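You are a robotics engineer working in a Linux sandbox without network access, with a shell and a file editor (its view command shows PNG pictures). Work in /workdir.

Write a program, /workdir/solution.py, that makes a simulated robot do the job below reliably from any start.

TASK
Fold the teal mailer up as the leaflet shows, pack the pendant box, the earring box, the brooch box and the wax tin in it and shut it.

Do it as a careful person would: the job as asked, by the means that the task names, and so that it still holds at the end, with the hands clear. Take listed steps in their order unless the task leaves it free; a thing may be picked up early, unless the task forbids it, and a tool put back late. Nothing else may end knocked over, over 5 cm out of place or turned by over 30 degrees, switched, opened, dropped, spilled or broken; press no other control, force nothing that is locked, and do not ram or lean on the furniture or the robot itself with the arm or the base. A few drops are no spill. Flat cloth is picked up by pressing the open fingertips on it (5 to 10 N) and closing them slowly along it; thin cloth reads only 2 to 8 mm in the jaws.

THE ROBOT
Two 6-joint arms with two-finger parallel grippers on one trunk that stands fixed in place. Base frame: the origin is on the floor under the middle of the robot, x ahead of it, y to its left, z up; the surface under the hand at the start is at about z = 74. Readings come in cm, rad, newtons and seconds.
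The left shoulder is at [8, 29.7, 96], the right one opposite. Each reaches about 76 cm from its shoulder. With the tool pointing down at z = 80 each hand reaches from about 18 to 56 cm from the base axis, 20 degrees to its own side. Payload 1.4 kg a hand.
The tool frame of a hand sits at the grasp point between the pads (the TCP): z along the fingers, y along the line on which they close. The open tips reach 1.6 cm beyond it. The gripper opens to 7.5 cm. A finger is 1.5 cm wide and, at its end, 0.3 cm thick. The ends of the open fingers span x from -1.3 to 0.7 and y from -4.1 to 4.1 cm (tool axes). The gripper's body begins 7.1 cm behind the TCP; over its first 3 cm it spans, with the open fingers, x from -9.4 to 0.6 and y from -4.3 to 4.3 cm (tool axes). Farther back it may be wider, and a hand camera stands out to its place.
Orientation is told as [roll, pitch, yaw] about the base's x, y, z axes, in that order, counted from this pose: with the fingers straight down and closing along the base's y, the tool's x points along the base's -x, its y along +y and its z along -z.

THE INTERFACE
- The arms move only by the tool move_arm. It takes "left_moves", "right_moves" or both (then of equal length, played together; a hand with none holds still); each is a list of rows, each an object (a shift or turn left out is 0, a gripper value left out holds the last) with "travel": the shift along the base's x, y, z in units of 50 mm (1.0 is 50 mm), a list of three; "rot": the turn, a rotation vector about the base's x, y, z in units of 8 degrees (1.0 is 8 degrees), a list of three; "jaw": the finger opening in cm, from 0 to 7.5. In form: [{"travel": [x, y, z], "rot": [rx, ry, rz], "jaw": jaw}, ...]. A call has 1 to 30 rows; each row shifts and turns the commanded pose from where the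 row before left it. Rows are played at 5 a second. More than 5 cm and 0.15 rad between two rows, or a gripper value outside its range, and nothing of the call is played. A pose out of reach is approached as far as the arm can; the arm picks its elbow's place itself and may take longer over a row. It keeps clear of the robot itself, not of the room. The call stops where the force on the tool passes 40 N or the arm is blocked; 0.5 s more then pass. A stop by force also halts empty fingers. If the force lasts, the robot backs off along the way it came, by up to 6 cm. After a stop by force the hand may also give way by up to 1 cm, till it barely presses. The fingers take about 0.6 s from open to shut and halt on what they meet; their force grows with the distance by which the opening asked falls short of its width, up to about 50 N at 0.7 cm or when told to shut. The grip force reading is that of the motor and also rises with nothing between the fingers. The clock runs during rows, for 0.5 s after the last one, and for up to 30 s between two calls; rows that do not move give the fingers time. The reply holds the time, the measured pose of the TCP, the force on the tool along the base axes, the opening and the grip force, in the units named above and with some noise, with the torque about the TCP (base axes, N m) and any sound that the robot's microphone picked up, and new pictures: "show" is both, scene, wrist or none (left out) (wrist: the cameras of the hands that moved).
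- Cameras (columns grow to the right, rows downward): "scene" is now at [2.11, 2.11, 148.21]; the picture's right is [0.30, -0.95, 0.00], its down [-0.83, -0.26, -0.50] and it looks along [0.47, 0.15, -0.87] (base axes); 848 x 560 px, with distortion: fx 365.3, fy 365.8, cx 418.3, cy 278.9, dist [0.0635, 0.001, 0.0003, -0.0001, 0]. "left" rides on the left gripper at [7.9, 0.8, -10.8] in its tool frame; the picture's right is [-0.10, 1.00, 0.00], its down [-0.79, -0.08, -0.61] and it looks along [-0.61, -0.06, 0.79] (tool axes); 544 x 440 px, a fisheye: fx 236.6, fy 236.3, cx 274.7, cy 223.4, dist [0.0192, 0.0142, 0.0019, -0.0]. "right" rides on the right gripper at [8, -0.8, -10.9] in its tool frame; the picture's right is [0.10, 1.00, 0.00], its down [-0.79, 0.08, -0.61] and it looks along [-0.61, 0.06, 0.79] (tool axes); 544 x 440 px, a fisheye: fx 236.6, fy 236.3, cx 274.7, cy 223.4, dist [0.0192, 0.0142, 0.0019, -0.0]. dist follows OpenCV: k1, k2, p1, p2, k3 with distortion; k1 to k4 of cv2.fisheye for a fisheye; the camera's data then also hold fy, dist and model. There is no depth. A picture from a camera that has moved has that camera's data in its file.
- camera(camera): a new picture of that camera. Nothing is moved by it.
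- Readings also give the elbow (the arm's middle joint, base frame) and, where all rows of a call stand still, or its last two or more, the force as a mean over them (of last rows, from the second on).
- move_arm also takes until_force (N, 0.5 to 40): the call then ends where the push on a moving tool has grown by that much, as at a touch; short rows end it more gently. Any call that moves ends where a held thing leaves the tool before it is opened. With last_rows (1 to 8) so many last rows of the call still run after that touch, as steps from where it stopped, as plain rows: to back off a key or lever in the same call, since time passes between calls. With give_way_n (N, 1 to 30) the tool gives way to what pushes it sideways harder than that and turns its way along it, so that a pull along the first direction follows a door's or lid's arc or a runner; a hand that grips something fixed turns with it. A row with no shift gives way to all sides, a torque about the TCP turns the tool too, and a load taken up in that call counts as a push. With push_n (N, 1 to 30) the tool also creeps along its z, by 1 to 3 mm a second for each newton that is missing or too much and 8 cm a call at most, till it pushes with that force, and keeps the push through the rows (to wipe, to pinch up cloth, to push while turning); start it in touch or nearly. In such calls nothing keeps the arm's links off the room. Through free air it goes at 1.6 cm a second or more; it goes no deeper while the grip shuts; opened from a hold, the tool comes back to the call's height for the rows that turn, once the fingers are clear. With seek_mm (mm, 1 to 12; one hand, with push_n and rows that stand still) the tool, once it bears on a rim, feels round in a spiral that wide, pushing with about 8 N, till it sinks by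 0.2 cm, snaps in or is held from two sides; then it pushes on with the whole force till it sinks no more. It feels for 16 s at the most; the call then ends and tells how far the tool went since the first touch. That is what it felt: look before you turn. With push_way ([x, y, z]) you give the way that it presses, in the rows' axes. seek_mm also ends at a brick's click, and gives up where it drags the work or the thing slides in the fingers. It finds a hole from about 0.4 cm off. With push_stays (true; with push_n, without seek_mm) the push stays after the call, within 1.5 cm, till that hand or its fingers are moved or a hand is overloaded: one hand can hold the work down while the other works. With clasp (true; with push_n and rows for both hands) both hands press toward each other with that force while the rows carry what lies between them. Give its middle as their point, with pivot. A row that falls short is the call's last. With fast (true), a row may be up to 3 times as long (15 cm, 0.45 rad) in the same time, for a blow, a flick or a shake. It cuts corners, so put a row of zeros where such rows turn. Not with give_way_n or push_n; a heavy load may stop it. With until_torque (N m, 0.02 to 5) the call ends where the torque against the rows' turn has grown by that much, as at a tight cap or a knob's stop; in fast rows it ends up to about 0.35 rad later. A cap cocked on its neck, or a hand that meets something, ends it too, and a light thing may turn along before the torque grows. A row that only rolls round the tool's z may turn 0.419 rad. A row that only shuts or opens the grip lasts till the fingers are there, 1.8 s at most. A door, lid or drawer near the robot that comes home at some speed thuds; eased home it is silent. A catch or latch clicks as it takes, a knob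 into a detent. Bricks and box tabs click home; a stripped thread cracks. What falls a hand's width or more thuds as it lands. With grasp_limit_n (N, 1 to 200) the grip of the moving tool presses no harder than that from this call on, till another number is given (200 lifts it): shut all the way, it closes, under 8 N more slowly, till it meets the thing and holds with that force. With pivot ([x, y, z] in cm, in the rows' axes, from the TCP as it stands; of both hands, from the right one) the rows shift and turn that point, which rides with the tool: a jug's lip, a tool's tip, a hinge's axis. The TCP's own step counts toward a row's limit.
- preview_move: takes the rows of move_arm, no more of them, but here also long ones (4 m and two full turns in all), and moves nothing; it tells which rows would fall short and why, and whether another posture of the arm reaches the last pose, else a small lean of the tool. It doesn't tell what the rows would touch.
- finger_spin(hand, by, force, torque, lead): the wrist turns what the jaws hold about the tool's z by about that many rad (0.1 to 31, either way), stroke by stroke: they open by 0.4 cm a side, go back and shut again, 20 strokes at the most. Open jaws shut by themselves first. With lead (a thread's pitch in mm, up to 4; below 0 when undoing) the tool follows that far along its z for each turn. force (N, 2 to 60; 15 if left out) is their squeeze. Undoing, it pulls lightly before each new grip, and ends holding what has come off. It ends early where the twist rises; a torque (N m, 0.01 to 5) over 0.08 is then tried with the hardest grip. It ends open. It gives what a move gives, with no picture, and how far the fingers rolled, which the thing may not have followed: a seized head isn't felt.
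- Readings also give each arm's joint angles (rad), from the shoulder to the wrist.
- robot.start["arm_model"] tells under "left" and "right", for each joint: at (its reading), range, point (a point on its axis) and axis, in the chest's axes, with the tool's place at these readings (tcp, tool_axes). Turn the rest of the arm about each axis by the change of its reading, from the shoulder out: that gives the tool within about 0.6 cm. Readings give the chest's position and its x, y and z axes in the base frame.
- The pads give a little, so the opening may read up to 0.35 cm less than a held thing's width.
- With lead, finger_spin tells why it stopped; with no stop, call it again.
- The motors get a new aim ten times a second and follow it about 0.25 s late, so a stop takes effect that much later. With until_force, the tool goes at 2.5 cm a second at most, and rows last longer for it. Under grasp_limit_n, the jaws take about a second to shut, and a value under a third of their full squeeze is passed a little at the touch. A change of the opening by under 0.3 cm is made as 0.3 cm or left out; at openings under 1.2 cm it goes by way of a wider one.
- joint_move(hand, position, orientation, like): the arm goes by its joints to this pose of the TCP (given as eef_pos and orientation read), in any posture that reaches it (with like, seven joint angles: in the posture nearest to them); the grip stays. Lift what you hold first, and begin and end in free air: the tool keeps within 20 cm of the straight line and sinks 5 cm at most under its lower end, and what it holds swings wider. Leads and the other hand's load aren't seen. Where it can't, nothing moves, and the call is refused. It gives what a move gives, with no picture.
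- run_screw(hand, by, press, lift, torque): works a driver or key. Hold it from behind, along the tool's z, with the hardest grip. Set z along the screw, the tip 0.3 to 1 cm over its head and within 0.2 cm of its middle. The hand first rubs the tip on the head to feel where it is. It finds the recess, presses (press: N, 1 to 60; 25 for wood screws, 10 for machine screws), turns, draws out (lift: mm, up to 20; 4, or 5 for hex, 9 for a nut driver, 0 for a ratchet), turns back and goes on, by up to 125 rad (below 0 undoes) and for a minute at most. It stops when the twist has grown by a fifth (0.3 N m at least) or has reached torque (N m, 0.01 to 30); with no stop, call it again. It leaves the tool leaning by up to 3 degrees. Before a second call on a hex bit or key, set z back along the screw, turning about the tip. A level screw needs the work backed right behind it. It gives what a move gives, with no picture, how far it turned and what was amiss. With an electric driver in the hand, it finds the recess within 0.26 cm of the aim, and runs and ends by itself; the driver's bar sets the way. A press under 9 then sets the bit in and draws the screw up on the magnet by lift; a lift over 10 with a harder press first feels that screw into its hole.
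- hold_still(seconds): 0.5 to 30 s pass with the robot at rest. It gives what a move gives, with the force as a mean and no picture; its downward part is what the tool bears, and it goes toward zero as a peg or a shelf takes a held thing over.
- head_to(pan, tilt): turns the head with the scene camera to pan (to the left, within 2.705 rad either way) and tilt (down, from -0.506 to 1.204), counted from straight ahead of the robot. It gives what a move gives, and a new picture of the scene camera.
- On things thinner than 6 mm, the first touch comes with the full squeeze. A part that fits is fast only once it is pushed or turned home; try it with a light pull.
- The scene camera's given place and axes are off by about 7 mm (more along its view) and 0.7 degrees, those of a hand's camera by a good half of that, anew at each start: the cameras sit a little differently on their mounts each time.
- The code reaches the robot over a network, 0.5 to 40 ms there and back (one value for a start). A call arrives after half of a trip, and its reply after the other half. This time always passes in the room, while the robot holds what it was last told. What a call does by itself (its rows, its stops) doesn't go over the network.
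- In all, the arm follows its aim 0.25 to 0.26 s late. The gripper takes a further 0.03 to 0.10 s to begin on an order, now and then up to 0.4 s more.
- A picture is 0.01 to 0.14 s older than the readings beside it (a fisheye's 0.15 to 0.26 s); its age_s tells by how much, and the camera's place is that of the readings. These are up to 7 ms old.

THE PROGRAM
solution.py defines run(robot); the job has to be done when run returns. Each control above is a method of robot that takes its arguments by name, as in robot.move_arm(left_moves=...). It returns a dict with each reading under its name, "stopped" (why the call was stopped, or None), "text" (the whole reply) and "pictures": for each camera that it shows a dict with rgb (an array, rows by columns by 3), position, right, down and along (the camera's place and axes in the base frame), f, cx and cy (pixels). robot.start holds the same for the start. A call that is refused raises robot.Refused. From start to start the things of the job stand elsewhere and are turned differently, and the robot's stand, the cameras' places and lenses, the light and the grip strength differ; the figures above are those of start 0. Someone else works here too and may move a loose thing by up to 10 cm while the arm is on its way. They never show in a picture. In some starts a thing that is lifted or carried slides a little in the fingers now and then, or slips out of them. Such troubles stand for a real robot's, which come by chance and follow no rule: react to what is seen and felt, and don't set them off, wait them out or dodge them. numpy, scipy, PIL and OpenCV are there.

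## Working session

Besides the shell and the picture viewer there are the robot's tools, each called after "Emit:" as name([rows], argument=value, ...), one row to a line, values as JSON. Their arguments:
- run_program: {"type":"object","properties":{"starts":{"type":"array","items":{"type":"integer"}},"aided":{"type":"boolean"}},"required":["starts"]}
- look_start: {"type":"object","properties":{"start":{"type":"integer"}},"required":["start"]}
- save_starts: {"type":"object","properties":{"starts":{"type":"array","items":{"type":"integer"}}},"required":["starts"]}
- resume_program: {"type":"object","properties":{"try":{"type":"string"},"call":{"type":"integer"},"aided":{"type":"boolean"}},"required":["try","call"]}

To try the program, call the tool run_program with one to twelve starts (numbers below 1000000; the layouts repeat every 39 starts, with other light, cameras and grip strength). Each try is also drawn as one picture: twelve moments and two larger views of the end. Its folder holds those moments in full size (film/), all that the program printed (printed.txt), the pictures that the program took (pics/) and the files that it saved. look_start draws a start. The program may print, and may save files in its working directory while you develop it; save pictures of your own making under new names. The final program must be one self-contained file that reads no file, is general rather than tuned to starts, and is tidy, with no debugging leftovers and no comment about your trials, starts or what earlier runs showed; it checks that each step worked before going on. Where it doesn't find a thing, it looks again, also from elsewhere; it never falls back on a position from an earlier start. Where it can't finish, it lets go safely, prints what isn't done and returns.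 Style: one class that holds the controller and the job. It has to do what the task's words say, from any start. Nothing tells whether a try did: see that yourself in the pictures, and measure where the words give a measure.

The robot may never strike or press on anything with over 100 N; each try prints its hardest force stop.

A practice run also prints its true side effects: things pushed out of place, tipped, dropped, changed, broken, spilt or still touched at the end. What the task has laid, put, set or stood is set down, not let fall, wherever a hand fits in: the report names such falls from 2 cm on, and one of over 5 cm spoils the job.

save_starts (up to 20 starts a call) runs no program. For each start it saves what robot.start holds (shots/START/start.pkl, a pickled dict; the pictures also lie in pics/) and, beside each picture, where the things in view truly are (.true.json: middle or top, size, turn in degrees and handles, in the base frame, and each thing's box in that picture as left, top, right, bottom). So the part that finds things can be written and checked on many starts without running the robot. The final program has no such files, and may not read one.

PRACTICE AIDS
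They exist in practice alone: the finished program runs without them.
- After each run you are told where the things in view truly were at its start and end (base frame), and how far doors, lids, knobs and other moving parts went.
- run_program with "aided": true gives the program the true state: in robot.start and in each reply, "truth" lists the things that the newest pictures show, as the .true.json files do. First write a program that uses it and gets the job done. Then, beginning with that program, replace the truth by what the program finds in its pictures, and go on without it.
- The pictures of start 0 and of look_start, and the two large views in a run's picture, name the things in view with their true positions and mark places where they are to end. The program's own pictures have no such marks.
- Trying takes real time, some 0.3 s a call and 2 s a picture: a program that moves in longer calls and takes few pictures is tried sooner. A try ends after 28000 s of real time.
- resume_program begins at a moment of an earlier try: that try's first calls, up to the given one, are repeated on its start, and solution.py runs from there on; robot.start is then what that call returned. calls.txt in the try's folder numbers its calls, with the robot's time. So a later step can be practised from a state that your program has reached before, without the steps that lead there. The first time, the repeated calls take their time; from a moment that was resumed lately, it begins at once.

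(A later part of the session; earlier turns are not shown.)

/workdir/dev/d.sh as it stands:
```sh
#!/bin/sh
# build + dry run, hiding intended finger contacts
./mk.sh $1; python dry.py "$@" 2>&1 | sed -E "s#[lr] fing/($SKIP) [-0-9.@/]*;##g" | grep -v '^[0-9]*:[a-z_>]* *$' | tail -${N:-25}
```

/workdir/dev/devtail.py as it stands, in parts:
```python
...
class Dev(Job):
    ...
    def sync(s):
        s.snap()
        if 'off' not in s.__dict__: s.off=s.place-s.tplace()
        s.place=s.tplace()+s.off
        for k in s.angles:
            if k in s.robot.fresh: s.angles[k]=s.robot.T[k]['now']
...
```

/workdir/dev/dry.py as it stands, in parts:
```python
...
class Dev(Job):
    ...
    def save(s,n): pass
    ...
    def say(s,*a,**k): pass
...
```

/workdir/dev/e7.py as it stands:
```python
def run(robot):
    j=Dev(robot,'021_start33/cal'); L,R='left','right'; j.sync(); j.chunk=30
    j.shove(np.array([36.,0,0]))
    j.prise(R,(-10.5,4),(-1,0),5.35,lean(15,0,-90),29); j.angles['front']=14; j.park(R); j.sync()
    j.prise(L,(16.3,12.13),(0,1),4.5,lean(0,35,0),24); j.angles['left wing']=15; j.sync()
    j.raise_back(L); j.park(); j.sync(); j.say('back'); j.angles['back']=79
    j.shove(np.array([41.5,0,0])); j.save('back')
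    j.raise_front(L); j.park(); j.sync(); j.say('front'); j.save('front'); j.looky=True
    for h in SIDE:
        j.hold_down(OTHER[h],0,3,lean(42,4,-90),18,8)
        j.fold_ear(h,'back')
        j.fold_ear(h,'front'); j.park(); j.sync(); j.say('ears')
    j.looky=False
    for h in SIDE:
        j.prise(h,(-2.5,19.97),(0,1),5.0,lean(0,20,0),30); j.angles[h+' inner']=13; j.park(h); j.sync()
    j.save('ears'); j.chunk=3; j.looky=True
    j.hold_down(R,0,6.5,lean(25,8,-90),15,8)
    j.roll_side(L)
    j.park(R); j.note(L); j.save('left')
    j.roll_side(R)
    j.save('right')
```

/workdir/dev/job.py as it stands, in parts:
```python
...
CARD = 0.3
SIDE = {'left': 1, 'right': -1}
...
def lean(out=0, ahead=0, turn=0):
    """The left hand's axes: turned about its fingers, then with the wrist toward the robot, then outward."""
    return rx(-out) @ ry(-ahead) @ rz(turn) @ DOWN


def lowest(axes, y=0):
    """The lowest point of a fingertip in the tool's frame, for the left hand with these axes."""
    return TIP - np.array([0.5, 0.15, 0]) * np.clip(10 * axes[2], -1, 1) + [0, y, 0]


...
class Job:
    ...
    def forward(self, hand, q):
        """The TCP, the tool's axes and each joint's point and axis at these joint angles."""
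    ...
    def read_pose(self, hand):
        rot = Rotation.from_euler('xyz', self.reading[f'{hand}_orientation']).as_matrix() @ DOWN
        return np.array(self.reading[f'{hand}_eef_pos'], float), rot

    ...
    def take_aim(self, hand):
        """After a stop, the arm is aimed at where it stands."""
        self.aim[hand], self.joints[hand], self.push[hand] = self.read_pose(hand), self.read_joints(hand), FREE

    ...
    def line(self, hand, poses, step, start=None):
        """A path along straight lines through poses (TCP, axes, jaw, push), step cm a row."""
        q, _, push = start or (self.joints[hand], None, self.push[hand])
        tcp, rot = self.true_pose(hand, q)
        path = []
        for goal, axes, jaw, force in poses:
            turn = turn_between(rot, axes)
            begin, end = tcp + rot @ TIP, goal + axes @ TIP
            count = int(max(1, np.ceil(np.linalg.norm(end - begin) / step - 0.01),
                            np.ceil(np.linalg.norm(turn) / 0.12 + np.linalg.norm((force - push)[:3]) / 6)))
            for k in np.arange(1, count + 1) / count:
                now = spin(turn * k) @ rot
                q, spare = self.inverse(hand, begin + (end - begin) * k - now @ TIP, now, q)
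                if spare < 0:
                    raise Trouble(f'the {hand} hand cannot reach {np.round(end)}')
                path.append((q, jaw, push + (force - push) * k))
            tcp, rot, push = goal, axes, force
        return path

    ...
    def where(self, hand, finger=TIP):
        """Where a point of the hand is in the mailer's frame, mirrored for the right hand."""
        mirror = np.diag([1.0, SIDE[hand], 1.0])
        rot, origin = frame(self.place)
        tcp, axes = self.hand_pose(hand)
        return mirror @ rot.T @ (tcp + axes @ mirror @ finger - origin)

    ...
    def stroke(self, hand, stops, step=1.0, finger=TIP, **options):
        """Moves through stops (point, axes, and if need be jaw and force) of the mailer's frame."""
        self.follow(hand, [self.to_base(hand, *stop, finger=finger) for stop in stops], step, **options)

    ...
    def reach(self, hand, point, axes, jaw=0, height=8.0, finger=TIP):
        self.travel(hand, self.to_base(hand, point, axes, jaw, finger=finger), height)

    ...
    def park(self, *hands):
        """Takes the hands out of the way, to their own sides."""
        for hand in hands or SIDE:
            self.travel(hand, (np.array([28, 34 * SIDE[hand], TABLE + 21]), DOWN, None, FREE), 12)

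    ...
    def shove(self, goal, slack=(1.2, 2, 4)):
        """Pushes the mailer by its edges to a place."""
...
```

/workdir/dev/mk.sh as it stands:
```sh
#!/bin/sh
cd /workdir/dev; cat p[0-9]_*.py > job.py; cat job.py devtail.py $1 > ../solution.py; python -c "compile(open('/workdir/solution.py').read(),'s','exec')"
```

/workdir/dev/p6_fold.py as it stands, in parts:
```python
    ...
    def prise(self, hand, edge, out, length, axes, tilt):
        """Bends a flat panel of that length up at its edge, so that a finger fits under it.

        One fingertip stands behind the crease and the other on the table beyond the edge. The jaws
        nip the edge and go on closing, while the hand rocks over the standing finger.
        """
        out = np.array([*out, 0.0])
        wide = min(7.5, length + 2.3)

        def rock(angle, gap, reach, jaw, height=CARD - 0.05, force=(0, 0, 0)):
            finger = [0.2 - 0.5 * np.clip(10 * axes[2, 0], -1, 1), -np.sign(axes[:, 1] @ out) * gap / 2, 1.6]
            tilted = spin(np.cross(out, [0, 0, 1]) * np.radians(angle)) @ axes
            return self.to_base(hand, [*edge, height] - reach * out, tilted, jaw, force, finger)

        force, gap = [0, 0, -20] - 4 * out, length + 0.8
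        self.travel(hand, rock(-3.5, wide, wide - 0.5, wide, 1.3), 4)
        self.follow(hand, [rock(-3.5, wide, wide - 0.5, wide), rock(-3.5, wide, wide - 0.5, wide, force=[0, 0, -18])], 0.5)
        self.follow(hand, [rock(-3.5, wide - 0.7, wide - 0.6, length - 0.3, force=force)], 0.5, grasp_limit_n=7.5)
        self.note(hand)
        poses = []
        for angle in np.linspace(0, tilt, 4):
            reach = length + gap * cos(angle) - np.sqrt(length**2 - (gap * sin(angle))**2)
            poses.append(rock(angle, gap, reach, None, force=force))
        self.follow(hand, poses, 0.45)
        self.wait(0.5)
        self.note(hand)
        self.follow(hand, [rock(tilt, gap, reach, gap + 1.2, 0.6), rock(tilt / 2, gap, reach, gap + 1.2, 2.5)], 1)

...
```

Emit:
resume_program(try="021_start33", call=50, aided=true)

```text
start 33: the program crashed; ended at 125 s after 26 calls; force stops 1, the hardest at 40 N; side effects: none; picture: runs/035_start33/film.png
truly, at the start (base frame, cm): teal mailer middle [42.1, 2.7, 74.1], turned -84.0 degrees; pendant box middle [45.8, 27.1, 74.9], turned -30.0 degrees; teal mailer inside top [42.5, 2.7, 74.3], turned -84.0 degrees; earring box middle [59.0, -16.9, 74.9], turned -66.0 degrees; brooch box middle [55.1, -24.2, 74.9], turned 57.0 degrees; wax tin middle [47.3, 19.7, 74.8], turned -55.0 degrees; teal mailer right front ear middle [35.5, -8.7, 74.1], turned to -0.0 degrees (shut 90.0, open 0.0); teal mailer right outer wall middle [43.2, -8.8, 74.1], turned to -0.0 degrees (shut 90.0, open 0.0); teal mailer front wall middle [34.4, 1.9, 74.1], turned to 0.0 degrees (shut 90.0, open 0.0); teal mailer right wall top middle [43.5, -11.7, 74.1], turned to -0.0 degrees (shut 90.0, open 0.0); teal mailer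 right inner wall middle [43.8, -14.6, 74.1], turned to -0.0 degrees (shut 90.0, open 0.0); teal mailer right back ear middle [50.8, -7.2, 74.1], turned to 0.0 degrees (shut 90.0, open 0.0); teal mailer left front ear middle [33.5, 12.6, 74.1], turned to -0.0 degrees (shut 90.0, open 0.0); teal mailer back wall middle [49.9, 3.4, 74.1], turned to -0.0 degrees (shut 90.0, open 0.0); teal mailer left outer wall middle [41.0, 14.1, 74.1], turned to -0.0 degrees (shut 90.0, open 0.0); teal mailer right lid wing middle [58.5, -5.4, 74.1], turned to 0.0 degrees (shut 90.0, open 0.0)
truly, at the end (base frame, cm): teal mailer middle [35.9, 0.3, 74.1], turned -87.0 degrees; pendant box middle [45.8, 27.1, 74.9], turned -30.0 degrees; teal mailer inside top [36.3, 0.3, 74.3], turned -87.0 degrees; earring box middle [59.0, -16.9, 74.9], turned -66.0 degrees; brooch box middle [55.1, -24.2, 74.9], turned 57.0 degrees; wax tin middle [47.3, 19.7, 74.8], turned -55.0 degrees; teal mailer left lid wing middle [51.0, 10.5, 74.7], turned to 15.1 degrees (shut 90.0, open 0.0); teal mailer right outer wall middle [36.4, -11.2, 74.2], turned to 0.2 degrees (shut 90.0, open 0.0); teal mailer right wall top middle [36.5, -14.2, 74.2], turned to -0.0 degrees (shut 90.0, open 0.0); teal mailer right back ear middle [44.0, -10.1, 74.2], turned to 0.1 degrees (shut 90.0, open 0.0); teal mailer right front ear middle [28.8, -10.8, 74.8], turned to 0.0 degrees (shut 90.0, open 0.0); teal mailer left back ear middle [43.1, 11.3, 74.2], turned to 0.3 degrees (shut 90.0, open 0.0); teal mailer lid middle [51.3, 1.0, 74.2], turned to 0.1 degrees (shut 90.0, open 0.0); teal mailer back wall middle [43.7, 0.6, 74.2], turned to 0.0 degrees (shut 90.0, open 0.0); teal mailer front wall middle [28.2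, -0.1, 74.8], turned to 14.2 degrees (shut 90.0, open 0.0); teal mailer right inner wall middle [36.7, -17.1, 74.2], turned to -0.0 degrees (shut 90.0, open 0.0)
truly, parts that move: teal mailer right front ear turns from 90 (shut) to 0 (open) degrees: -0 at the start, -0 to -0 on the way, 0 at the end; teal mailer right outer wall turns from 90 (shut) to 0 (open) degrees: -0 at the start, -0 to 0.2 on the way, 0.2 at the end; teal mailer front wall turns from 90 (shut) to 0 (open) degrees: 0 at the start, 0 to 37.4 on the way, 14.2 at the end; teal mailer right wall top turns from 90 (shut) to 0 (open) degrees: -0 at the start, -0 to -0 on the way, -0 at the end; teal mailer right inner wall turns from 90 (shut) to 0 (open) degrees: -0 at the start, -0 to -0 on the way, -0 at the end; teal mailer right back ear turns from 90 (shut) to 0 (open) degrees: 0 at the start, 0 to 0.1 on the way, 0.1 at the end; teal mailer left front ear turns from 90 (shut) to 0 (open) degrees: -0 at the start, -0 to -0 on the way, 0 at the end; teal mailer back wall turns from 90 (shut) to 0 (open) degrees: -0 at the start, -0.1 to -0 on the way, 0 at the end
  look: expected [37.1 -1.8  6.3] is [37.9 -1.2  7.9]
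  look: expected [35.8 -0.1  0.7] is [36.5  0.   2.2]
  [62] r [-7.8  4.  -0. ] g6.4/6   35.8 0.2 74.1 2.0
  [64] r [-6.9  3.7  1.7] g5.9/5 front=37.4  35.8 0.2 74.1 2.0
  [70] l [15.6  9.4 -0.7] g6.4/7   35.9 0.3 74.2 3.0
  [72] l [15.9  8.8  0.9] g5.7/9 Lwing=37.5  35.9 0.3 74.2 3.0
  [76] stopped in row 6 (right hand): the force on the tool passed its limit at 40 N (the readings are from after the stop); the commanded pose is now the measured one stopped in row 6 (right hand): the force on the tool passed its limit at 40 N (the readings are from after the stop); the commanded pose is now the me
Traceback (most recent call last):
  File "solution.py", line 853, in run
    j.raise_back(L); j.park(); j.sync(); j.say('back'); j.angles['back']=79
    ~~~~~~~~~~~~^^^
  File "solution.py", line 704, in raise_back
    self.hold_down(other, 0, 6, lean(35, 0, -90), 18)
    ~~~~~~~~~~~~~~^^^^^^^^^^^^^^^^^^^^^^^^^^^^^^^^^^^
  File "solution.py", line 389, in hold_down
    self.stroke(hand, [(touch, axes), (touch, axes, 0, [0, 0, -force])], 0.4, finger)
    ~~~~~~~~~~~^^^^^^^^^^^^^^^^^^^^^^^^^^^^^^^^^^^^^^^^^^^^^^^^^^^^^^^^^^^^^^^^^^^^^^
  File "solution.py", line 360, in stroke
    self.follow(hand, [self.to_base(hand, *stop, finger=finger) for stop in stops], step, **options)
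    ~~~~~~~~~~~^^^^^^^^^^^^^^^^^^^^^^^^^^^^^^^^^^^^^^^^^^^^^^^^^^^^^^^^^^^^^^^^^^^^^^^^^^^^^^^^^^^^^
  File "solution.py", line 356, in follow
    self.play({hand: self.line(hand, poses, step)}, **options)
    ~~~~~~~~~^^^^^^^^^^^^^^^^^^^^^^^^^^^^^^^^^^^^^^^^^^^^^^^^^
  File "solution.py", line 303, in play
    raise Trouble(f'a move was cut short ({self.reading["stopped"] or "out of reach"})')
<run_path>.Trouble: a move was cut short (stopped in row 6 (right hand): the force on the tool passed its limit at 40 N (the readings are from after the stop); the commanded pose is now the measured one)
```

```bash
cd /workdir/runs/035_start33; ls; tail -8 calls.txt | cut -c1-900
```

```text
calls.txt
film
film.png
pics
printed.txt
solution.py
69 112.6 s move_arm
70 113.9 s move_arm
71 116.6 s move_arm
72 117.6 s hold_still
73 119.3 s move_arm
74 119.4 s camera
75 123.2 s move_arm
76 124.8 s move_arm
```

View /workdir/runs/035_start33/film.png

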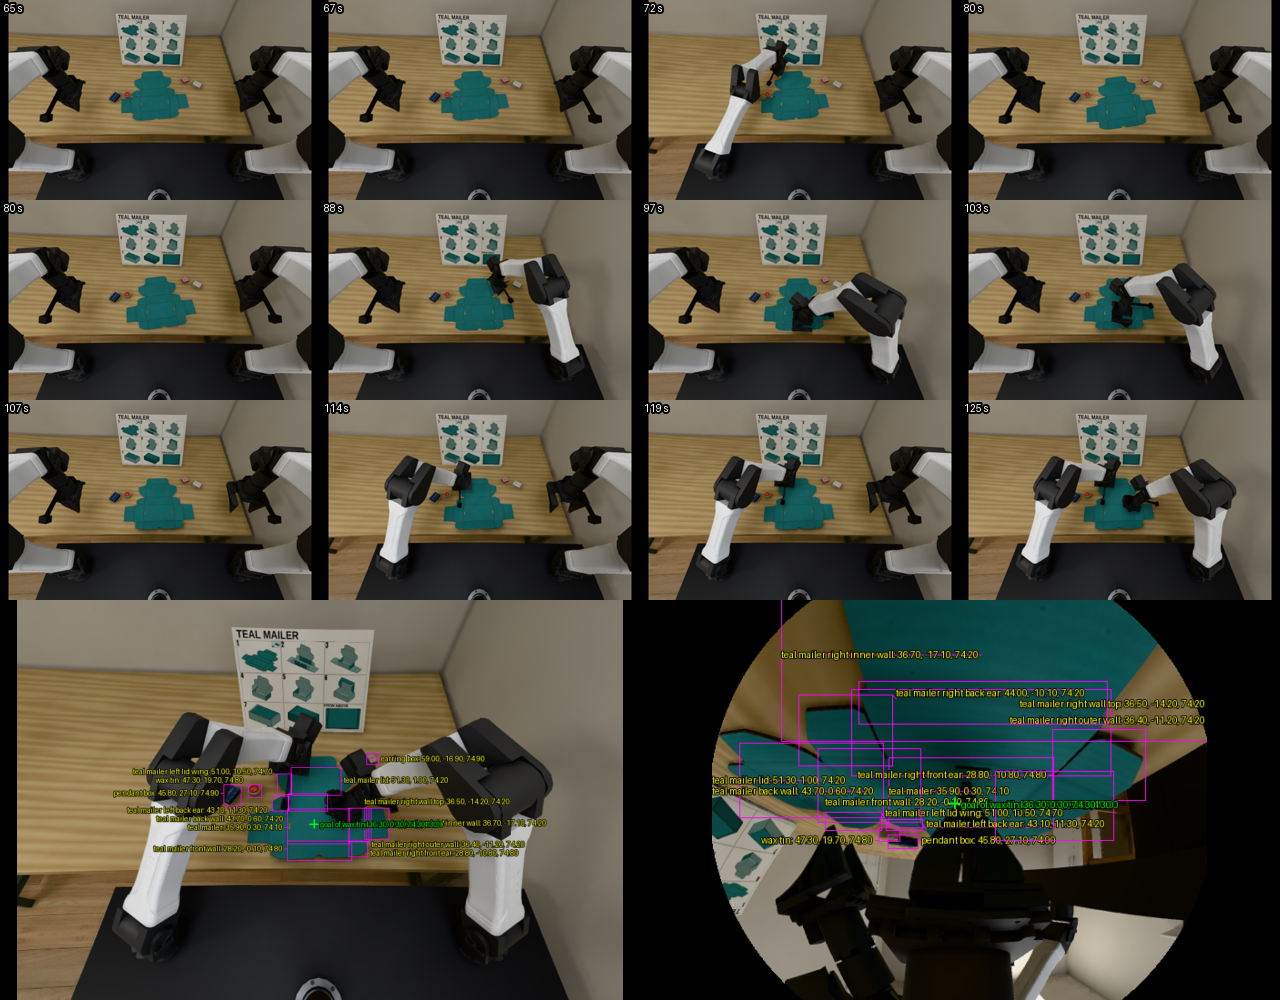

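```bash
cd /workdir/dev; cat >> devtail.py <<'EOF'
    def play(s,paths,**o):
        try: Job.play(s,paths,**o)
        finally:
            if s.__dict__.get('trace'):
                for h,p in paths.items():
                    t=s.forward(h,p[-1][0])[0]; print(f"   [{s.robot.n}] {h[0]} at {t.round(1)} err {(s.read_pose(h)[0]-t).round(2)} push {p[-1][2][:3].round(0)} F {s.reading[h+'_force']}")
EOF
cat > e9.py <<'EOF'
def run(robot):
    j=Dev(robot,'021_start33/cal'); L,R='left','right'; j.sync(); j.chunk=30; j.trace=True
    for h in (R,L):
      for u,v,ax in ((0,6,lean(35,0,-90)),(-6,6,lean(35,0,-90)),(-6,2,lean(42,4,-90)),(8,2,lean(0,20,0))):
        f=lowest(ax); t=[u,v,CARD+.05]
        j.reach(h,[u,v,1.2],ax,0,4,f)
        j.stroke(h,[(t,ax)],.4,f)
        j.stroke(h,[(t,ax,0,[0,0,-8])],.4,f); print('     z',j.where(h,f).round(2))
      j.park(h)
EOF
./d.sh e9.py
```

```text
dry ok
```

Emit:
resume_program(try="021_start33", call=50, aided=true)

```text
start 33: the program ran to its end; ended at 119 s after 27 calls; force stops 0; side effects: none; picture: runs/036_start33/film.png
truly, at the start (base frame, cm): teal mailer middle [42.1, 2.7, 74.1], turned -84.0 degrees; pendant box middle [45.8, 27.1, 74.9], turned -30.0 degrees; teal mailer inside top [42.5, 2.7, 74.3], turned -84.0 degrees; earring box middle [59.0, -16.9, 74.9], turned -66.0 degrees; brooch box middle [55.1, -24.2, 74.9], turned 57.0 degrees; wax tin middle [47.3, 19.7, 74.8], turned -55.0 degrees; teal mailer right front ear middle [35.5, -8.7, 74.1], turned to -0.0 degrees (shut 90.0, open 0.0); teal mailer right outer wall middle [43.2, -8.8, 74.1], turned to -0.0 degrees (shut 90.0, open 0.0); teal mailer front wall middle [34.4, 1.9, 74.1], turned to 0.0 degrees (shut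 90.0, open 0.0); teal mailer right wall top middle [43.5, -11.7, 74.1], turned to -0.0 degrees (shut 90.0, open 0.0); teal mailer right inner wall middle [43.8, -14.6, 74.1], turned to -0.0 degrees (shut 90.0, open 0.0); teal mailer right back ear middle [50.8, -7.2, 74.1], turned to 0.0 degrees (shut 90.0, open 0.0); teal mailer left front ear middle [33.5, 12.6, 74.1], turned to -0.0 degrees (shut 90.0, open 0.0); teal mailer back wall middle [49.9, 3.4, 74.1], turned to -0.0 degrees (shut 90.0, open 0.0); teal mailer left outer wall middle [41.0, 14.1, 74.1], turned to -0.0 degrees (shut 90.0, open 0.0); teal mailer right lid wing middle [58.5, -5.4, 74.1], turned to 0.0 degrees (shut 90.0, open 0.0)
truly, at the end (base frame, cm): teal mailer middle [42.2, 2.6, 74.1], turned -84.0 degrees; pendant box middle [45.8, 27.1, 74.9], turned -30.0 degrees; teal mailer inside top [42.6, 2.7, 74.3], turned -84.0 degrees; earring box middle [59.0, -16.9, 74.9], turned -66.0 degrees; brooch box middle [55.1, -24.2, 74.9], turned 57.0 degrees; wax tin middle [47.3, 19.7, 74.8], turned -55.0 degrees; teal mailer left inner wall middle [40.5, 20.0, 74.2], turned to -0.0 degrees (shut 90.0, open 0.0); teal mailer left wall top middle [40.7, 17.1, 74.2], turned to -0.0 degrees (shut 90.0, open 0.0); teal mailer left front ear middle [33.5, 12.6, 74.2], turned to 0.0 degrees (shut 90.0, open 0.0); teal mailer left outer wall middle [41.0, 14.1, 74.2], turned to 0.0 degrees (shut 90.0, open 0.0); teal mailer right inner wall middle [43.9, -14.7, 74.2], turned to -0.0 degrees (shut 90.0, open 0.0); teal mailer right front ear middle [35.6, -8.8, 74.2], turned to 0.0 degrees (shut 90.0, open 0.0); teal mailer right wall top middle [43.6, -11.8, 74.2], turned to -0.0 degrees (shut 90.0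, open 0.0); teal mailer left back ear middle [48.7, 14.1, 74.2], turned to 0.0 degrees (shut 90.0, open 0.0); teal mailer right outer wall middle [43.3, -8.8, 74.2], turned to 0.0 degrees (shut 90.0, open 0.0); teal mailer front wall middle [34.4, 1.9, 74.2], turned to 0.0 degrees (shut 90.0, open 0.0)
truly, parts that move: teal mailer right front ear turns from 90 (shut) to 0 (open) degrees: -0 at the start, -0 to -0 on the way, 0 at the end; teal mailer right outer wall turns from 90 (shut) to 0 (open) degrees: -0 at the start, -0 to -0 on the way, 0 at the end; teal mailer front wall turns from 90 (shut) to 0 (open) degrees: 0 at the start, 0 to 0 on the way, 0 at the end; teal mailer right wall top turns from 90 (shut) to 0 (open) degrees: -0 at the start, -0 to -0 on the way, -0 at the end; teal mailer right inner wall turns from 90 (shut) to 0 (open) degrees: -0 at the start, -0 to -0 on the way, -0 at the end; teal mailer right back ear turns from 90 (shut) to 0 (open) degrees: 0 at the start, 0 to 0 on the way, 0 at the end; teal mailer left front ear turns from 90 (shut) to 0 (open) degrees: -0 at the start, -0 to -0 on the way, 0 at the end; teal mailer back wall turns from 90 (shut) to 0 (open) degrees: -0 at the start, -0 to 0.1 on the way, 0.1 at the end
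.04] push [0. 0. 0.] F [-1.4, -0.6, 0.4]
   [53] r at [42.8 -3.8 76.2] err [ 0.11 -0.06  0.05] push [0. 0. 0.] F [1.7, 1.0, 0.7]
   [54] r at [42.8 -3.8 76.2] err [-0.19 -0.27 -0.32] push [ 0.  0. -8.] F [-0.9, -1.3, 10.7]
     z [-0.22  6.26  0.03]
   [55] r at [36.8 -4.4 77. ] err [0.1  0.07 0.12] push [0. 0. 0.] F [-0.3, 0.6, 1.3]
   [56] r at [36.8 -4.4 76.1] err [0.06 0.05 0.12] push [0. 0. 0.] F [-0.2, 0.3, 1.1]
   [57] r at [36.8 -4.4 76.1] err [-0.16 -0.24 -0.23] push [ 0.  0. -8.] F [1.0, 0.4, 9.4]
     z [-6.18  6.24  0.12]
   [58] r at [36.5 -0.6 76.9] err [ 0.11 -0.    0.14] push [0. 0. 0.] F [-0.6, 0.0, 1.2]
   [59] r at [36.5 -0.6 76. ] err [ 0.01 -0.03  0.12] push [0. 0. 0.] F [-0.9, -0.9, 0.9]
   [60] r at [36.5 -0.6 76. ] err [-0.22 -0.27 -0.25] push [ 0.  0. -8.] F [-0.3, -0.8, 12.8]
     z [-6.24  2.26  0.1 ]
   [61] r at [50.5  1.3 77. ] err [-0.03 -0.07  0.23] push [0. 0. 0.] F [-2.1, -1.0, 0.6]
   [62] r at [50.5  1.3 76.1] err [-0.   -0.08  0.16] push [0. 0. 0.] F [-2.2, -2.2, -0.2]
   [63] r at [50.5  1.3 76.1] err [-0.18 -0.23 -0.29] push [ 0.  0. -8.] F [2.6, 2.2, 10.5]
     z [7.78 2.22 0.06]
   [64] r at [ 27.6 -33.6  95. ] err [0.01 0.06 0.09] push [0. 0. 0.] F [1.9, 0.8, 0.1]
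   [65] l at [41.7  9.  76.9] err [ 0.   -0.01  0.19] push [0. 0. 0.] F [-0.3, 0.1, 2.0]
   [66] l at [41.7  9.  76.1] err [-0.01  0.05  0.14] push [0. 0. 0.] F [-0.2, -0.3, 0.8]
   [67] l at [41.7  9.  76.1] err [-0.29  0.37 -0.27] push [ 0.  0. -8.] F [-1.6, 1.9, 10.0]
     z [-0.27  6.43  0.07]
   [68] l at [35.7  8.5 76.9] err [-0.   -0.08 -0.09] push [0. 0. 0.] F [-0.2, 0.1, 1.5]
   [69] l at [35.7  8.5 76.1] err [-0.   -0.07  0.02] push [0. 0. 0.] F [-0.4, 0.5, 0.5]
   [70] l at [35.7  8.5 76.1] err [-0.29  0.21 -0.24] push [ 0.  0. -8.] F [0.4, 0.4, 11.4]
     z [-6.27  6.25  0.11]
   [71] l at [36.1  4.7 76.8] err [-0.05  0.04  0.21] push [0. 0. 0.] F [0.0, 0.5, 1.6]
   [72] l at [36.1  4.7 76. ] err [-0.02  0.03  0.05] push [0. 0. 0.] F [-1.2, 2.1, 1.0]
   [73] l at [36.1  4.7 76. ] err [-0.11  0.3  -0.24] push [ 0.  0. -8.] F [0.3, 0.0, 8.0]
     z [-6.09  2.32  0.11]
   [74] l at [50.2  5.5 77. ] err [-0.03 -0.14  0.13] push [0. 0. 0.] F [2.1, -0.9, -0.3]
   [75] l at [50.2  5.5 76.1] err [-0.01 -0.09  0.12] push [0. 0. 0.] F [0.3, 0.1, 0.7]
   [76] l at [50.2  5.5 76.1] err [-0.22  0.02 -0.3 ] push [ 0.  0. -8.] F [-2.6, 0.2, 9.5]
     z [7.77 2.05 0.05]
   [77] l at [27.6 33.9 95. ] err [-0.11  0.07  0.03] push [0. 0. 0.] F [1.3, -0.1, -0.4]
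```

```bash
cd /workdir/dev; cat > e9.py <<'EOF'
def run(robot):
    j=Dev(robot,'021_start33/cal'); L,R='left','right'; j.trace=True
    if robot:
        j.reading=robot.start
        for h in SIDE: j.take_aim(h)
        j.off=np.array([.6,-.2,-.7]); j.sync(); j.place=np.array([36.5,0.1,2.3])
    h=R; ax=lean(35,0,-90); f=lowest(ax); t=[0,6,CARD+.05]
    print(j.where(h,f), j.reading['right_force'], j.reading['right_joint angles'])
    j.stroke(h,[(t,ax)],.4,f)
    for F in (5,10,14,18):
        j.stroke(h,[(t,ax,0,[0,0,-F])],.4,f); print('     z',j.where(h,f).round(2))
EOF
./d.sh e9.py
```

```text
dry ok
```

Emit:
resume_program(try="035_start33", call=75, aided=true)

```text
start 33: the program ran to its end; ended at 127 s after 6 calls; force stops 0; side effects: mailer is still touched; picture: runs/037_start33/film.png
truly, at the start (base frame, cm): teal mailer middle [42.1, 2.7, 74.1], turned -84.0 degrees; pendant box middle [45.8, 27.1, 74.9], turned -30.0 degrees; teal mailer inside top [42.5, 2.7, 74.3], turned -84.0 degrees; earring box middle [59.0, -16.9, 74.9], turned -66.0 degrees; brooch box middle [55.1, -24.2, 74.9], turned 57.0 degrees; wax tin middle [47.3, 19.7, 74.8], turned -55.0 degrees; teal mailer right front ear middle [35.5, -8.7, 74.1], turned to -0.0 degrees (shut 90.0, open 0.0); teal mailer right outer wall middle [43.2, -8.8, 74.1], turned to -0.0 degrees (shut 90.0, open 0.0); teal mailer front wall middle [34.4, 1.9, 74.1], turned to 0.0 degrees (shut 90.0, open 0.0); teal mailer right wall top middle [43.5, -11.7, 74.1], turned to -0.0 degrees (shut 90.0, open 0.0); teal mailer right inner wall middle [43.8, -14.6, 74.1], turned to -0.0 degrees (shut 90.0, open 0.0); teal mailer right back ear middle [50.8, -7.2, 74.1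], turned to 0.0 degrees (shut 90.0, open 0.0); teal mailer left front ear middle [33.5, 12.6, 74.1], turned to -0.0 degrees (shut 90.0, open 0.0); teal mailer back wall middle [49.9, 3.4, 74.1], turned to -0.0 degrees (shut 90.0, open 0.0); teal mailer left outer wall middle [41.0, 14.1, 74.1], turned to -0.0 degrees (shut 90.0, open 0.0); teal mailer right lid wing middle [58.5, -5.4, 74.1], turned to 0.0 degrees (shut 90.0, open 0.0)
truly, at the end (base frame, cm): teal mailer middle [35.9, 0.3, 74.1], turned -87.0 degrees; pendant box middle [45.8, 27.1, 74.9], turned -30.0 degrees; teal mailer inside top [36.3, 0.3, 74.3], turned -87.0 degrees; earring box middle [59.0, -16.9, 74.9], turned -66.0 degrees; brooch box middle [55.1, -24.2, 74.9], turned 57.0 degrees; wax tin middle [47.3, 19.7, 74.8], turned -55.0 degrees; teal mailer left lid wing middle [51.0, 10.5, 74.7], turned to 15.1 degrees (shut 90.0, open 0.0); teal mailer right outer wall middle [36.4, -11.2, 74.2], turned to 0.2 degrees (shut 90.0, open 0.0); teal mailer right wall top middle [36.6, -14.2, 74.2], turned to -0.0 degrees (shut 90.0, open 0.0); teal mailer right back ear middle [44.1, -10.1, 74.2], turned to 0.1 degrees (shut 90.0, open 0.0); teal mailer right front ear middle [28.8, -10.8, 74.8], turned to 0.0 degrees (shut 90.0, open 0.0); teal mailer left back ear middle [43.1, 11.3, 74.2], turned to 0.3 degrees (shut 90.0, open 0.0); teal mailer lid middle [51.4, 1.0, 74.2], turned to 0.1 degrees (shut 90.0, open 0.0); teal mailer back wall middle [43.7, 0.6, 74.1], turned to 0.0 degrees (shut 90.0, open 0.0); teal mailer front wall middle [28.3, -0.1, 74.8], turned to 14.2 degrees (shut 90.0, open 0.0); teal mailer right inner wall middle [36.7, -17.1, 74.2], turned to -0.0 degrees (shut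 90.0, open 0.0)
truly, parts that move: teal mailer right front ear turns from 90 (shut) to 0 (open) degrees: -0 at the start, -0 to -0 on the way, 0 at the end; teal mailer right outer wall turns from 90 (shut) to 0 (open) degrees: -0 at the start, -0 to 0.2 on the way, 0.2 at the end; teal mailer front wall turns from 90 (shut) to 0 (open) degrees: 0 at the start, 0 to 37.4 on the way, 14.2 at the end; teal mailer right wall top turns from 90 (shut) to 0 (open) degrees: -0 at the start, -0 to -0 on the way, -0 at the end; teal mailer right inner wall turns from 90 (shut) to 0 (open) degrees: -0 at the start, -0 to -0 on the way, -0 at the end; teal mailer right back ear turns from 90 (shut) to 0 (open) degrees: 0 at the start, 0 to 0.1 on the way, 0.1 at the end; teal mailer left front ear turns from 90 (shut) to 0 (open) degrees: -0 at the start, -0 to -0 on the way, 0 at the end; teal mailer back wall turns from 90 (shut) to 0 (open) degrees: -0 at the start, -0.1 to -0 on the way, 0 at the end
[0.1  5.99 1.48] [-0.9, -0.9, 1.7] [0.52, 0.557, 0.0, 2.049, 0.237, 1.021, -0.991]
   [52] r at [36.3 -6.2 76.1] err [-0.02  0.04 -0.11] push [0. 0. 0.] F [-1.2, -0.6, 1.5]
   [53] r at [36.3 -6.2 76.1] err [-0.06 -0.08 -0.25] push [ 0.  0. -5.] F [-1.0, -0.3, 7.5]
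     z [-0.07  6.08  0.1 ]
   [54] r at [36.3 -6.2 76.1] err [-0.13 -0.08 -0.36] push [  0.   0. -10.] F [0.0, -1.7, 15.7]
     z [-0.14  6.08 -0.01]
   [55] r at [36.3 -6.2 76.1] err [-0.26 -0.16 -0.45] push [  0.   0. -14.] F [-0.4, -2.0, 22.0]
     z [-0.28  6.15 -0.1 ]
   [56] r at [36.3 -6.2 76.1] err [-0.5  -0.35 -0.61] push [  0.   0. -18.] F [-0.1, -1.9, 25.1]
     z [-0.54  6.34 -0.26]
```

```bash
cd /workdir/dev; python - <<'EOF'
import re
s=open('p2_arm.py').read()
s=s.replace("np.linalg.norm((force - push)[:3]) / 6)","np.linalg.norm((force - push)[:3]) / 4)")
s=s.replace("self.stroke(hand, [(touch, axes), (touch, axes, 0, [0, 0, -force])], 0.4, finger)",
"self.stroke(hand, [(touch, axes, 0, [0, 0, -push]) for push in (0, 2, 4, 4, force)], 0.3, finger)")
open('p2_arm.py','w').write(s)
s=open('devtail.py').read()
s+='''
def guarded(f):
    def run(robot):
        try: f(robot)
        except Trouble as e:
            tb=traceback.extract_tb(e.__traceback__); print('TROUBLE',str(e)[:90],' > '.join(f'{x.name}:{x.lineno}' for x in tb[1:]))
    return run
'''
open('devtail.py','w').write(s)
open('mk.sh','w').write('''#!/bin/sh
cd /workdir/dev; cat p[0-9]_*.py > job.py; (cat job.py devtail.py $1; echo; echo "run=guarded(run)") > ../solution.py; python -c "compile(open('/workdir/solution.py').read(),'s','exec')"
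''')
EOF
SKIP="lid|left inner|right inner|left wing|front|back" ./d.sh e7.py | cut -c1-260
```

```text
6:raise_back   l fB/plate 2.3@709/140; l fing/tuck 0.4@709/140;
7:shove l wrist/left wing 0.0@652/79; l body/left wing -0.1@652/79; l wrist/tuck 0.1@652/79; l wrist/lid 0.1@652/79; l fing/left back ear 0.0@652/79;  l body/lid 0.4@652/79; 
7:shove r wrist/right wing -0.0@652/79; r body/right wing -0.1@652/79; r fing/right back ear 0.2@652/79;
7:shove l wrist/left wing 0.1@652/79; l body/left wing -0.0@652/79; 
8:raise_front  LR fA/body 2.1@729/140; LR body/body 1.8@727/135;
15:prise l fing/left front ear -0.1@686/82; l fing/left back ear 0.1@686/82;
15:prise r fing/right back ear 0.1@686/82;
18:roll_side  r fing/right front ear 0.2@769/16; LR fB/fA 2.2@769/32; l fing/left outer -0.1@771/82; l fing/left top -0.1@771/82; l fing/left front ear -0.1@771/82;
19:park l fing/left front ear -0.1@394/90; l fing/left outer -0.1@394/90; l fing/left top -0.1@394/90; r fing/right front ear 0.2@394/90;
20:roll_side l fing/left front ear -0.1@767/90; l fing/left outer -0.1@767/90; l fing/left top -0.1@767/90;   r fing/right outer -0.1@771/82; r fing/right top -0.1@771/82; r fing/right front ear -0.1@771/82;
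dry ok
```

Emit:
resume_program(try="021_start33", call=50, aided=true)

```text
start 33: the program ran to its end; ended at 115 s after 20 calls; force stops 1, the hardest at 40 N; side effects: mailer lid is still touched; picture: runs/038_start33/film.png
truly, at the start (base frame, cm): teal mailer middle [42.1, 2.7, 74.1], turned -84.0 degrees; pendant box middle [45.8, 27.1, 74.9], turned -30.0 degrees; teal mailer inside top [42.5, 2.7, 74.3], turned -84.0 degrees; earring box middle [59.0, -16.9, 74.9], turned -66.0 degrees; brooch box middle [55.1, -24.2, 74.9], turned 57.0 degrees; wax tin middle [47.3, 19.7, 74.8], turned -55.0 degrees; teal mailer right front ear middle [35.5, -8.7, 74.1], turned to -0.0 degrees (shut 90.0, open 0.0); teal mailer right outer wall middle [43.2, -8.8, 74.1], turned to -0.0 degrees (shut 90.0, open 0.0); teal mailer front wall middle [34.4, 1.9, 74.1], turned to 0.0 degrees (shut 90.0, open 0.0); teal mailer right wall top middle [43.5, -11.7, 74.1], turned to -0.0 degrees (shut 90.0, open 0.0); teal mailer right inner wall middle [43.8, -14.6, 74.1], turned to -0.0 degrees (shut 90.0, open 0.0); teal mailer right back ear middle [50.8, -7.2, 74.1], turned to 0.0 degrees (shut 90.0, open 0.0); teal mailer left front ear middle [33.5, 12.6, 74.1], turned to -0.0 degrees (shut 90.0, open 0.0); teal mailer back wall middle [49.9, 3.4, 74.1], turned to -0.0 degrees (shut 90.0, open 0.0); teal mailer left outer wall middle [41.0, 14.1, 74.1], turned to -0.0 degrees (shut 90.0, open 0.0); teal mailer right lid wing middle [58.5, -5.4, 74.1], turned to 0.0 degrees (shut 90.0, open 0.0)
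truly, at the end (base frame, cm): teal mailer middle [36.3, 0.2, 74.2], turned -88.0 degrees; pendant box middle [45.8, 27.1, 74.9], turned -30.0 degrees; teal mailer inside top [36.7, 0.3, 74.3], turned -88.0 degrees; earring box middle [59.0, -16.9, 74.9], turned -66.0 degrees; brooch box middle [55.1, -24.2, 74.9], turned 57.0 degrees; wax tin middle [47.3, 19.7, 74.8], turned -55.0 degrees; teal mailer left lid wing middle [51.4, 10.5, 74.2], turned to 0.9 degrees (shut 90.0, open 0.0); teal mailer left back ear middle [43.5, 11.3, 74.2], turned to 0.3 degrees (shut 90.0, open 0.0); teal mailer lid middle [51.7, 0.9, 74.1], turned to 0.1 degrees (shut 90.0, open 0.0); teal mailer tuck flap middle [59.0, 1.2, 74.2], turned to 0.2 degrees (shut 90.0, open 0.0); teal mailer back wall middle [44.1, 0.6, 74.2], turned to -0.1 degrees (shut 90.0, open 0.0); teal mailer left outer wall middle [35.8, 11.7, 74.2], turned to 0.1 degrees (shut 90.0, open 0.0); teal mailer left wall top middle [35.7, 14.7, 74.2], turned to -0.0 degrees (shut 90.0, open 0.0); teal mailer left inner wall middle [35.6, 17.6, 74.2], turned to -0.0 degrees (shut 90.0, open 0.0); teal mailer right lid wing middle [52.2, -8.7, 74.2], turned to 0.1 degrees (shut 90.0, open 0.0); teal mailer right back ear middle [44.4, -10.1, 74.2], turned to 0.1 degrees (shut 90.0, open 0.0)
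truly, parts that move: teal mailer right front ear turns from 90 (shut) to 0 (open) degrees: -0 at the start, -0 to -0 on the way, 0 at the end; teal mailer right outer wall turns from 90 (shut) to 0 (open) degrees: -0 at the start, -0 to 0.2 on the way, 0.1 at the end; teal mailer front wall turns from 90 (shut) to 0 (open) degrees: 0 at the start, 0 to 36 on the way, 14.2 at the end; teal mailer right wall top turns from 90 (shut) to 0 (open) degrees: -0 at the start, -0 to -0 on the way, 0 at the end; teal mailer right inner wall turns from 90 (shut) to 0 (open) degrees: -0 at the start, -0 to -0 on the way, 0 at the end; teal mailer right back ear turns from 90 (shut) to 0 (open) degrees: 0 at the start, 0 to 0.1 on the way, 0.1 at the end; teal mailer left front ear turns from 90 (shut) to 0 (open) degrees: -0 at the start, -0 to -0 on the way, 0 at the end; teal mailer back wall turns from 90 (shut) to 0 (open) degrees: -0 at the start, -0.1 to -0 on the way, -0.1 at the end
  look: expected [37.1 -1.8  6.3] is [37.9 -1.2  8.3]
  look: expected [35.8 -0.1  1. ] is [36.5  0.   2.6]
  [62] r [-7.9  4.1 -0.1] g6.5/11   35.7 0.1 74.1 3.0
  [64] r [-7.   3.8  1.7] g5.7/6 front=36.0  35.8 0.2 74.1 3.0
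  [70] stopped in row 2 (left hand): the force on the tool passed its limit at 40 N (the readings are from after the stop); the commanded pose is now the measured one stopped in row 2 (left hand): the force on the tool passed its limit at 40 N (the readings are from after the stop); the commanded pose is now the mea
TROUBLE a move was cut short (stopped in row 2 (left hand): the force on the tool passed its limit run:865 > prise:677 > follow:356 > play:849 > play:303
```

```bash
cd /workdir/dev; cat > e9.py <<'EOF'
def run(robot):
    j=Dev(robot,'021_start33/cal'); L,R='left','right'; j.sync(); j.chunk=30
    j.shove(np.array([36.,0,0])); j.save('shoved'); j.trace=True
    j.prise(R,(-10.5,4),(-1,0),5.35,lean(15,0,-90),29); j.angles['front']=14; j.park(R); j.sync()
    j.prise(L,(16.3,12.13),(0,1),4.5,lean(0,35,0),24); j.angles['left wing']=15; j.park(L); j.sync(); j.say('x')
    j.prise(R,(16.3,12.13),(0,1),4.5,lean(0,35,0),24); j.park(R); j.sync(); j.say('x')
EOF
python - <<'EOF'
s=open('p6_fold.py').read()
s=s.replace("force, gap = [0, 0, -20] - 4 * out, length + 0.8","force, gap = [0, 0, -16] - 4 * out, length + 0.8")
s=s.replace("[rock(-3.5, wide, wide - 0.5, wide), rock(-3.5, wide, wide - 0.5, wide, force=[0, 0, -18])], 0.5)","[rock(-3.5, wide, wide - 0.5, wide, force=[0, 0, -push]) for push in (0, 2, 4, 14)], 0.4)")
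open('p6_fold.py','w').write(s)
EOF
./d.sh e9.py
```

```text
dry ok
```

Emit:
resume_program(try="021_start33", call=50, aided=true)

```text
start 33: the program ran to its end; ended at 142 s after 34 calls; force stops 0; side effects: none; picture: runs/039_start33/film.png
truly, at the start (base frame, cm): teal mailer middle [42.1, 2.7, 74.1], turned -84.0 degrees; pendant box middle [45.8, 27.1, 74.9], turned -30.0 degrees; teal mailer inside top [42.5, 2.7, 74.3], turned -84.0 degrees; earring box middle [59.0, -16.9, 74.9], turned -66.0 degrees; brooch box middle [55.1, -24.2, 74.9], turned 57.0 degrees; wax tin middle [47.3, 19.7, 74.8], turned -55.0 degrees; teal mailer right front ear middle [35.5, -8.7, 74.1], turned to -0.0 degrees (shut 90.0, open 0.0); teal mailer right outer wall middle [43.2, -8.8, 74.1], turned to -0.0 degrees (shut 90.0, open 0.0); teal mailer front wall middle [34.4, 1.9, 74.1], turned to 0.0 degrees (shut 90.0, open 0.0); teal mailer right wall top middle [43.5, -11.7, 74.1], turned to -0.0 degrees (shut 90.0, open 0.0); teal mailer right inner wall middle [43.8, -14.6, 74.1], turned to -0.0 degrees (shut 90.0, open 0.0); teal mailer right back ear middle [50.8, -7.2, 74.1], turned to 0.0 degrees (shut 90.0, open 0.0); teal mailer left front ear middle [33.5, 12.6, 74.1], turned to -0.0 degrees (shut 90.0, open 0.0); teal mailer back wall middle [49.9, 3.4, 74.1], turned to -0.0 degrees (shut 90.0, open 0.0); teal mailer left outer wall middle [41.0, 14.1, 74.1], turned to -0.0 degrees (shut 90.0, open 0.0); teal mailer right lid wing middle [58.5, -5.4, 74.1], turned to 0.0 degrees (shut 90.0, open 0.0)
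truly, at the end (base frame, cm): teal mailer middle [36.3, 0.3, 74.2], turned -87.0 degrees; pendant box middle [45.8, 27.1, 74.9], turned -30.0 degrees; teal mailer inside top [36.7, 0.3, 74.3], turned -87.0 degrees; earring box middle [59.0, -16.9, 74.9], turned -66.0 degrees; brooch box middle [55.1, -24.2, 74.9], turned 57.0 degrees; wax tin middle [47.3, 19.7, 74.8], turned -55.0 degrees; teal mailer left inner wall middle [35.4, 17.7, 74.2], turned to -0.0 degrees (shut 90.0, open 0.0); teal mailer right inner wall middle [37.2, -17.0, 74.2], turned to -0.0 degrees (shut 90.0, open 0.0); teal mailer left wall top middle [35.5, 14.8, 74.2], turned to -0.0 degrees (shut 90.0, open 0.0); teal mailer right wall top middle [37.0, -14.2, 74.2], turned to -0.0 degrees (shut 90.0, open 0.0); teal mailer right front ear middle [29.2, -10.8, 74.7], turned to 0.0 degrees (shut 90.0, open 0.0); teal mailer left front ear middle [28.1, 10.6, 74.7], turned to 0.0 degrees (shut 90.0, open 0.0); teal mailer left outer wall middle [35.7, 11.8, 74.2], turned to 0.1 degrees (shut 90.0, open 0.0); teal mailer right outer wall middle [36.9, -11.2, 74.2], turned to 0.1 degrees (shut 90.0, open 0.0); teal mailer left back ear middle [43.4, 11.4, 74.2], turned to 0.3 degrees (shut 90.0, open 0.0); teal mailer right back ear middle [44.5, -10.0, 74.2], turned to 0.5 degrees (shut 90.0, open 0.0)
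truly, parts that move: teal mailer right front ear turns from 90 (shut) to 0 (open) degrees: -0 at the start, -0 to -0 on the way, 0 at the end; teal mailer right outer wall turns from 90 (shut) to 0 (open) degrees: -0 at the start, -0 to 0.3 on the way, 0.1 at the end; teal mailer front wall turns from 90 (shut) to 0 (open) degrees: 0 at the start, 0 to 12.4 on the way, 12.4 at the end; teal mailer right wall top turns from 90 (shut) to 0 (open) degrees: -0 at the start, -0 to -0 on the way, -0 at the end; teal mailer right inner wall turns from 90 (shut) to 0 (open) degrees: -0 at the start, -0 to -0 on the way, -0 at the end; teal mailer right back ear turns from 90 (shut) to 0 (open) degrees: 0 at the start, 0 to 0.5 on the way, 0.5 at the end; teal mailer left front ear turns from 90 (shut) to 0 (open) degrees: -0 at the start, -0 to -0 on the way, 0 at the end; teal mailer back wall turns from 90 (shut) to 0 (open) degrees: -0 at the start, -0.3 to 0.1 on the way, -0.3 at the end
  look: expected [37.1 -1.8  6.3] is [37.9 -1.1  7.9]
  look: expected [35.8  0.   0.7] is [36.5  0.   2.3]
== saved shoved call 60 t 92.5
   [61] r at [28.8 -4.1 76.7] err [ 0.18 -0.15 -0.05] push [0. 0. 0.] F [-1.3, -0.4, 1.6]
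   [62] r at [28.8 -4.1 75.7] err [-0.41 -0.41 -0.03] push [  0.   0. -14.] F [6.1, -0.7, 25.6]
   [63] r at [29.1 -4.1 75.7] err [-0.55 -0.41 -0.02] push [  4.   0. -16.] F [-3.8, 0.4, 27.0]
  [63] r [-7.6  3.9  0.1] g6.4/9   35.7 0.2 74.1 2.0
   [64] r at [30.2 -4.  77.6] err [ 0.17 -0.32 -0.26] push [  4.   0. -16.] F [-1.3, 1.5, 15.7]
  [65] r [-6.7  3.9  1.6] g5.1/0 front=12.4  35.9 0.2 74.1 3.0
   [66] r at [29.4 -4.1 79.1] err [ 0.06 -0.02  0.01] push [0. 0. 0.] F [0.7, 0.3, 0.5]
   [67] r at [ 27.6 -33.6  95. ] err [ 0.18  0.   -0.02] push [0. 0. 0.] F [0.8, 0.1, -0.8]
   [69] l at [52.  10.4 76.7] err [-0.02 -0.02  0.15] push [0. 0. 0.] F [-0.4, -0.5, 1.2]
   [70] l at [52.  10.4 75.7] err [-0.57  0.31 -0.49] push [  0.   0. -14.] F [-2.6, -4.0, 21.3]
   [71] l at [52.  10.1 75.7] err [-0.65  0.13 -0.55] push [  0.  -4. -16.] F [-3.7, 2.2, 25.3]
  [71] l [16.1  9.2 -0.2] g6.4/10   36.2 0.4 74.2 3.0
   [72] l at [52.1  9.6 76.8] err [-0.43 -0.25 -0.33] push [  0.  -4. -16.] F [-2.5, 2.3, 20.4]
  [73] l [16.3  8.8  1.2] g5.6/8 Lwing=37.0  36.2 0.4 74.2 3.0
   [74] l at [52.  10.1 78.7] err [-0.02 -0.05 -0.07] push [0. 0. 0.] F [3.3, -1.2, -0.4]
   [75] l at [27.6 33.9 95. ] err [ 0.06 -0.06 -0.1 ] push [0. 0. 0.] F [1.4, 0.8, 1.4]
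x [76]  P [36.2  0.4  3. ]
   [77] r at [52.8 -8.2 76.7] err [ 0.12 -0.06  0.22] push [0. 0. 0.] F [-0.6, 0.8, 0.8]
   [78] r at [52.8 -8.2 75.6] err [-0.57 -0.46 -0.53] push [  0.   0. -14.] F [-2.8, 2.3, 20.0]
   [79] r at [52.8 -8.  75.7] err [-0.78 -0.15 -0.62] push [ -0.   4. -16.] F [-1.7, -5.1, 20.7]
  [79] r [15.9  9.1 -0.3] g6.5/4 Lwing=14.4  36.2 0.2 74.2 3.0
   [80] r at [52.8 -7.4 76.7] err [-0.56  0.31 -0.47] push [ -0.   4. -16.] F [-1.8, -3.4, 19.9]
  [81] r [16.2  8.7  1.1] g5.2/8 Rwing=35.0  36.2 0.3 74.2 3.0
   [82] r at [52.8 -7.9 78.6] err [ 0.02 -0.07  0.01] push [0. 0. 0.] F [3.7, 1.8, 0.1]
   [83] r at [ 27.6 -33.6  95. ] err [ 0.17 -0.09  0.05] push [0. 0. 0.] F [1.2, 0.1, 0.5]
x [84]  P [36.3  0.3  3. ]
```

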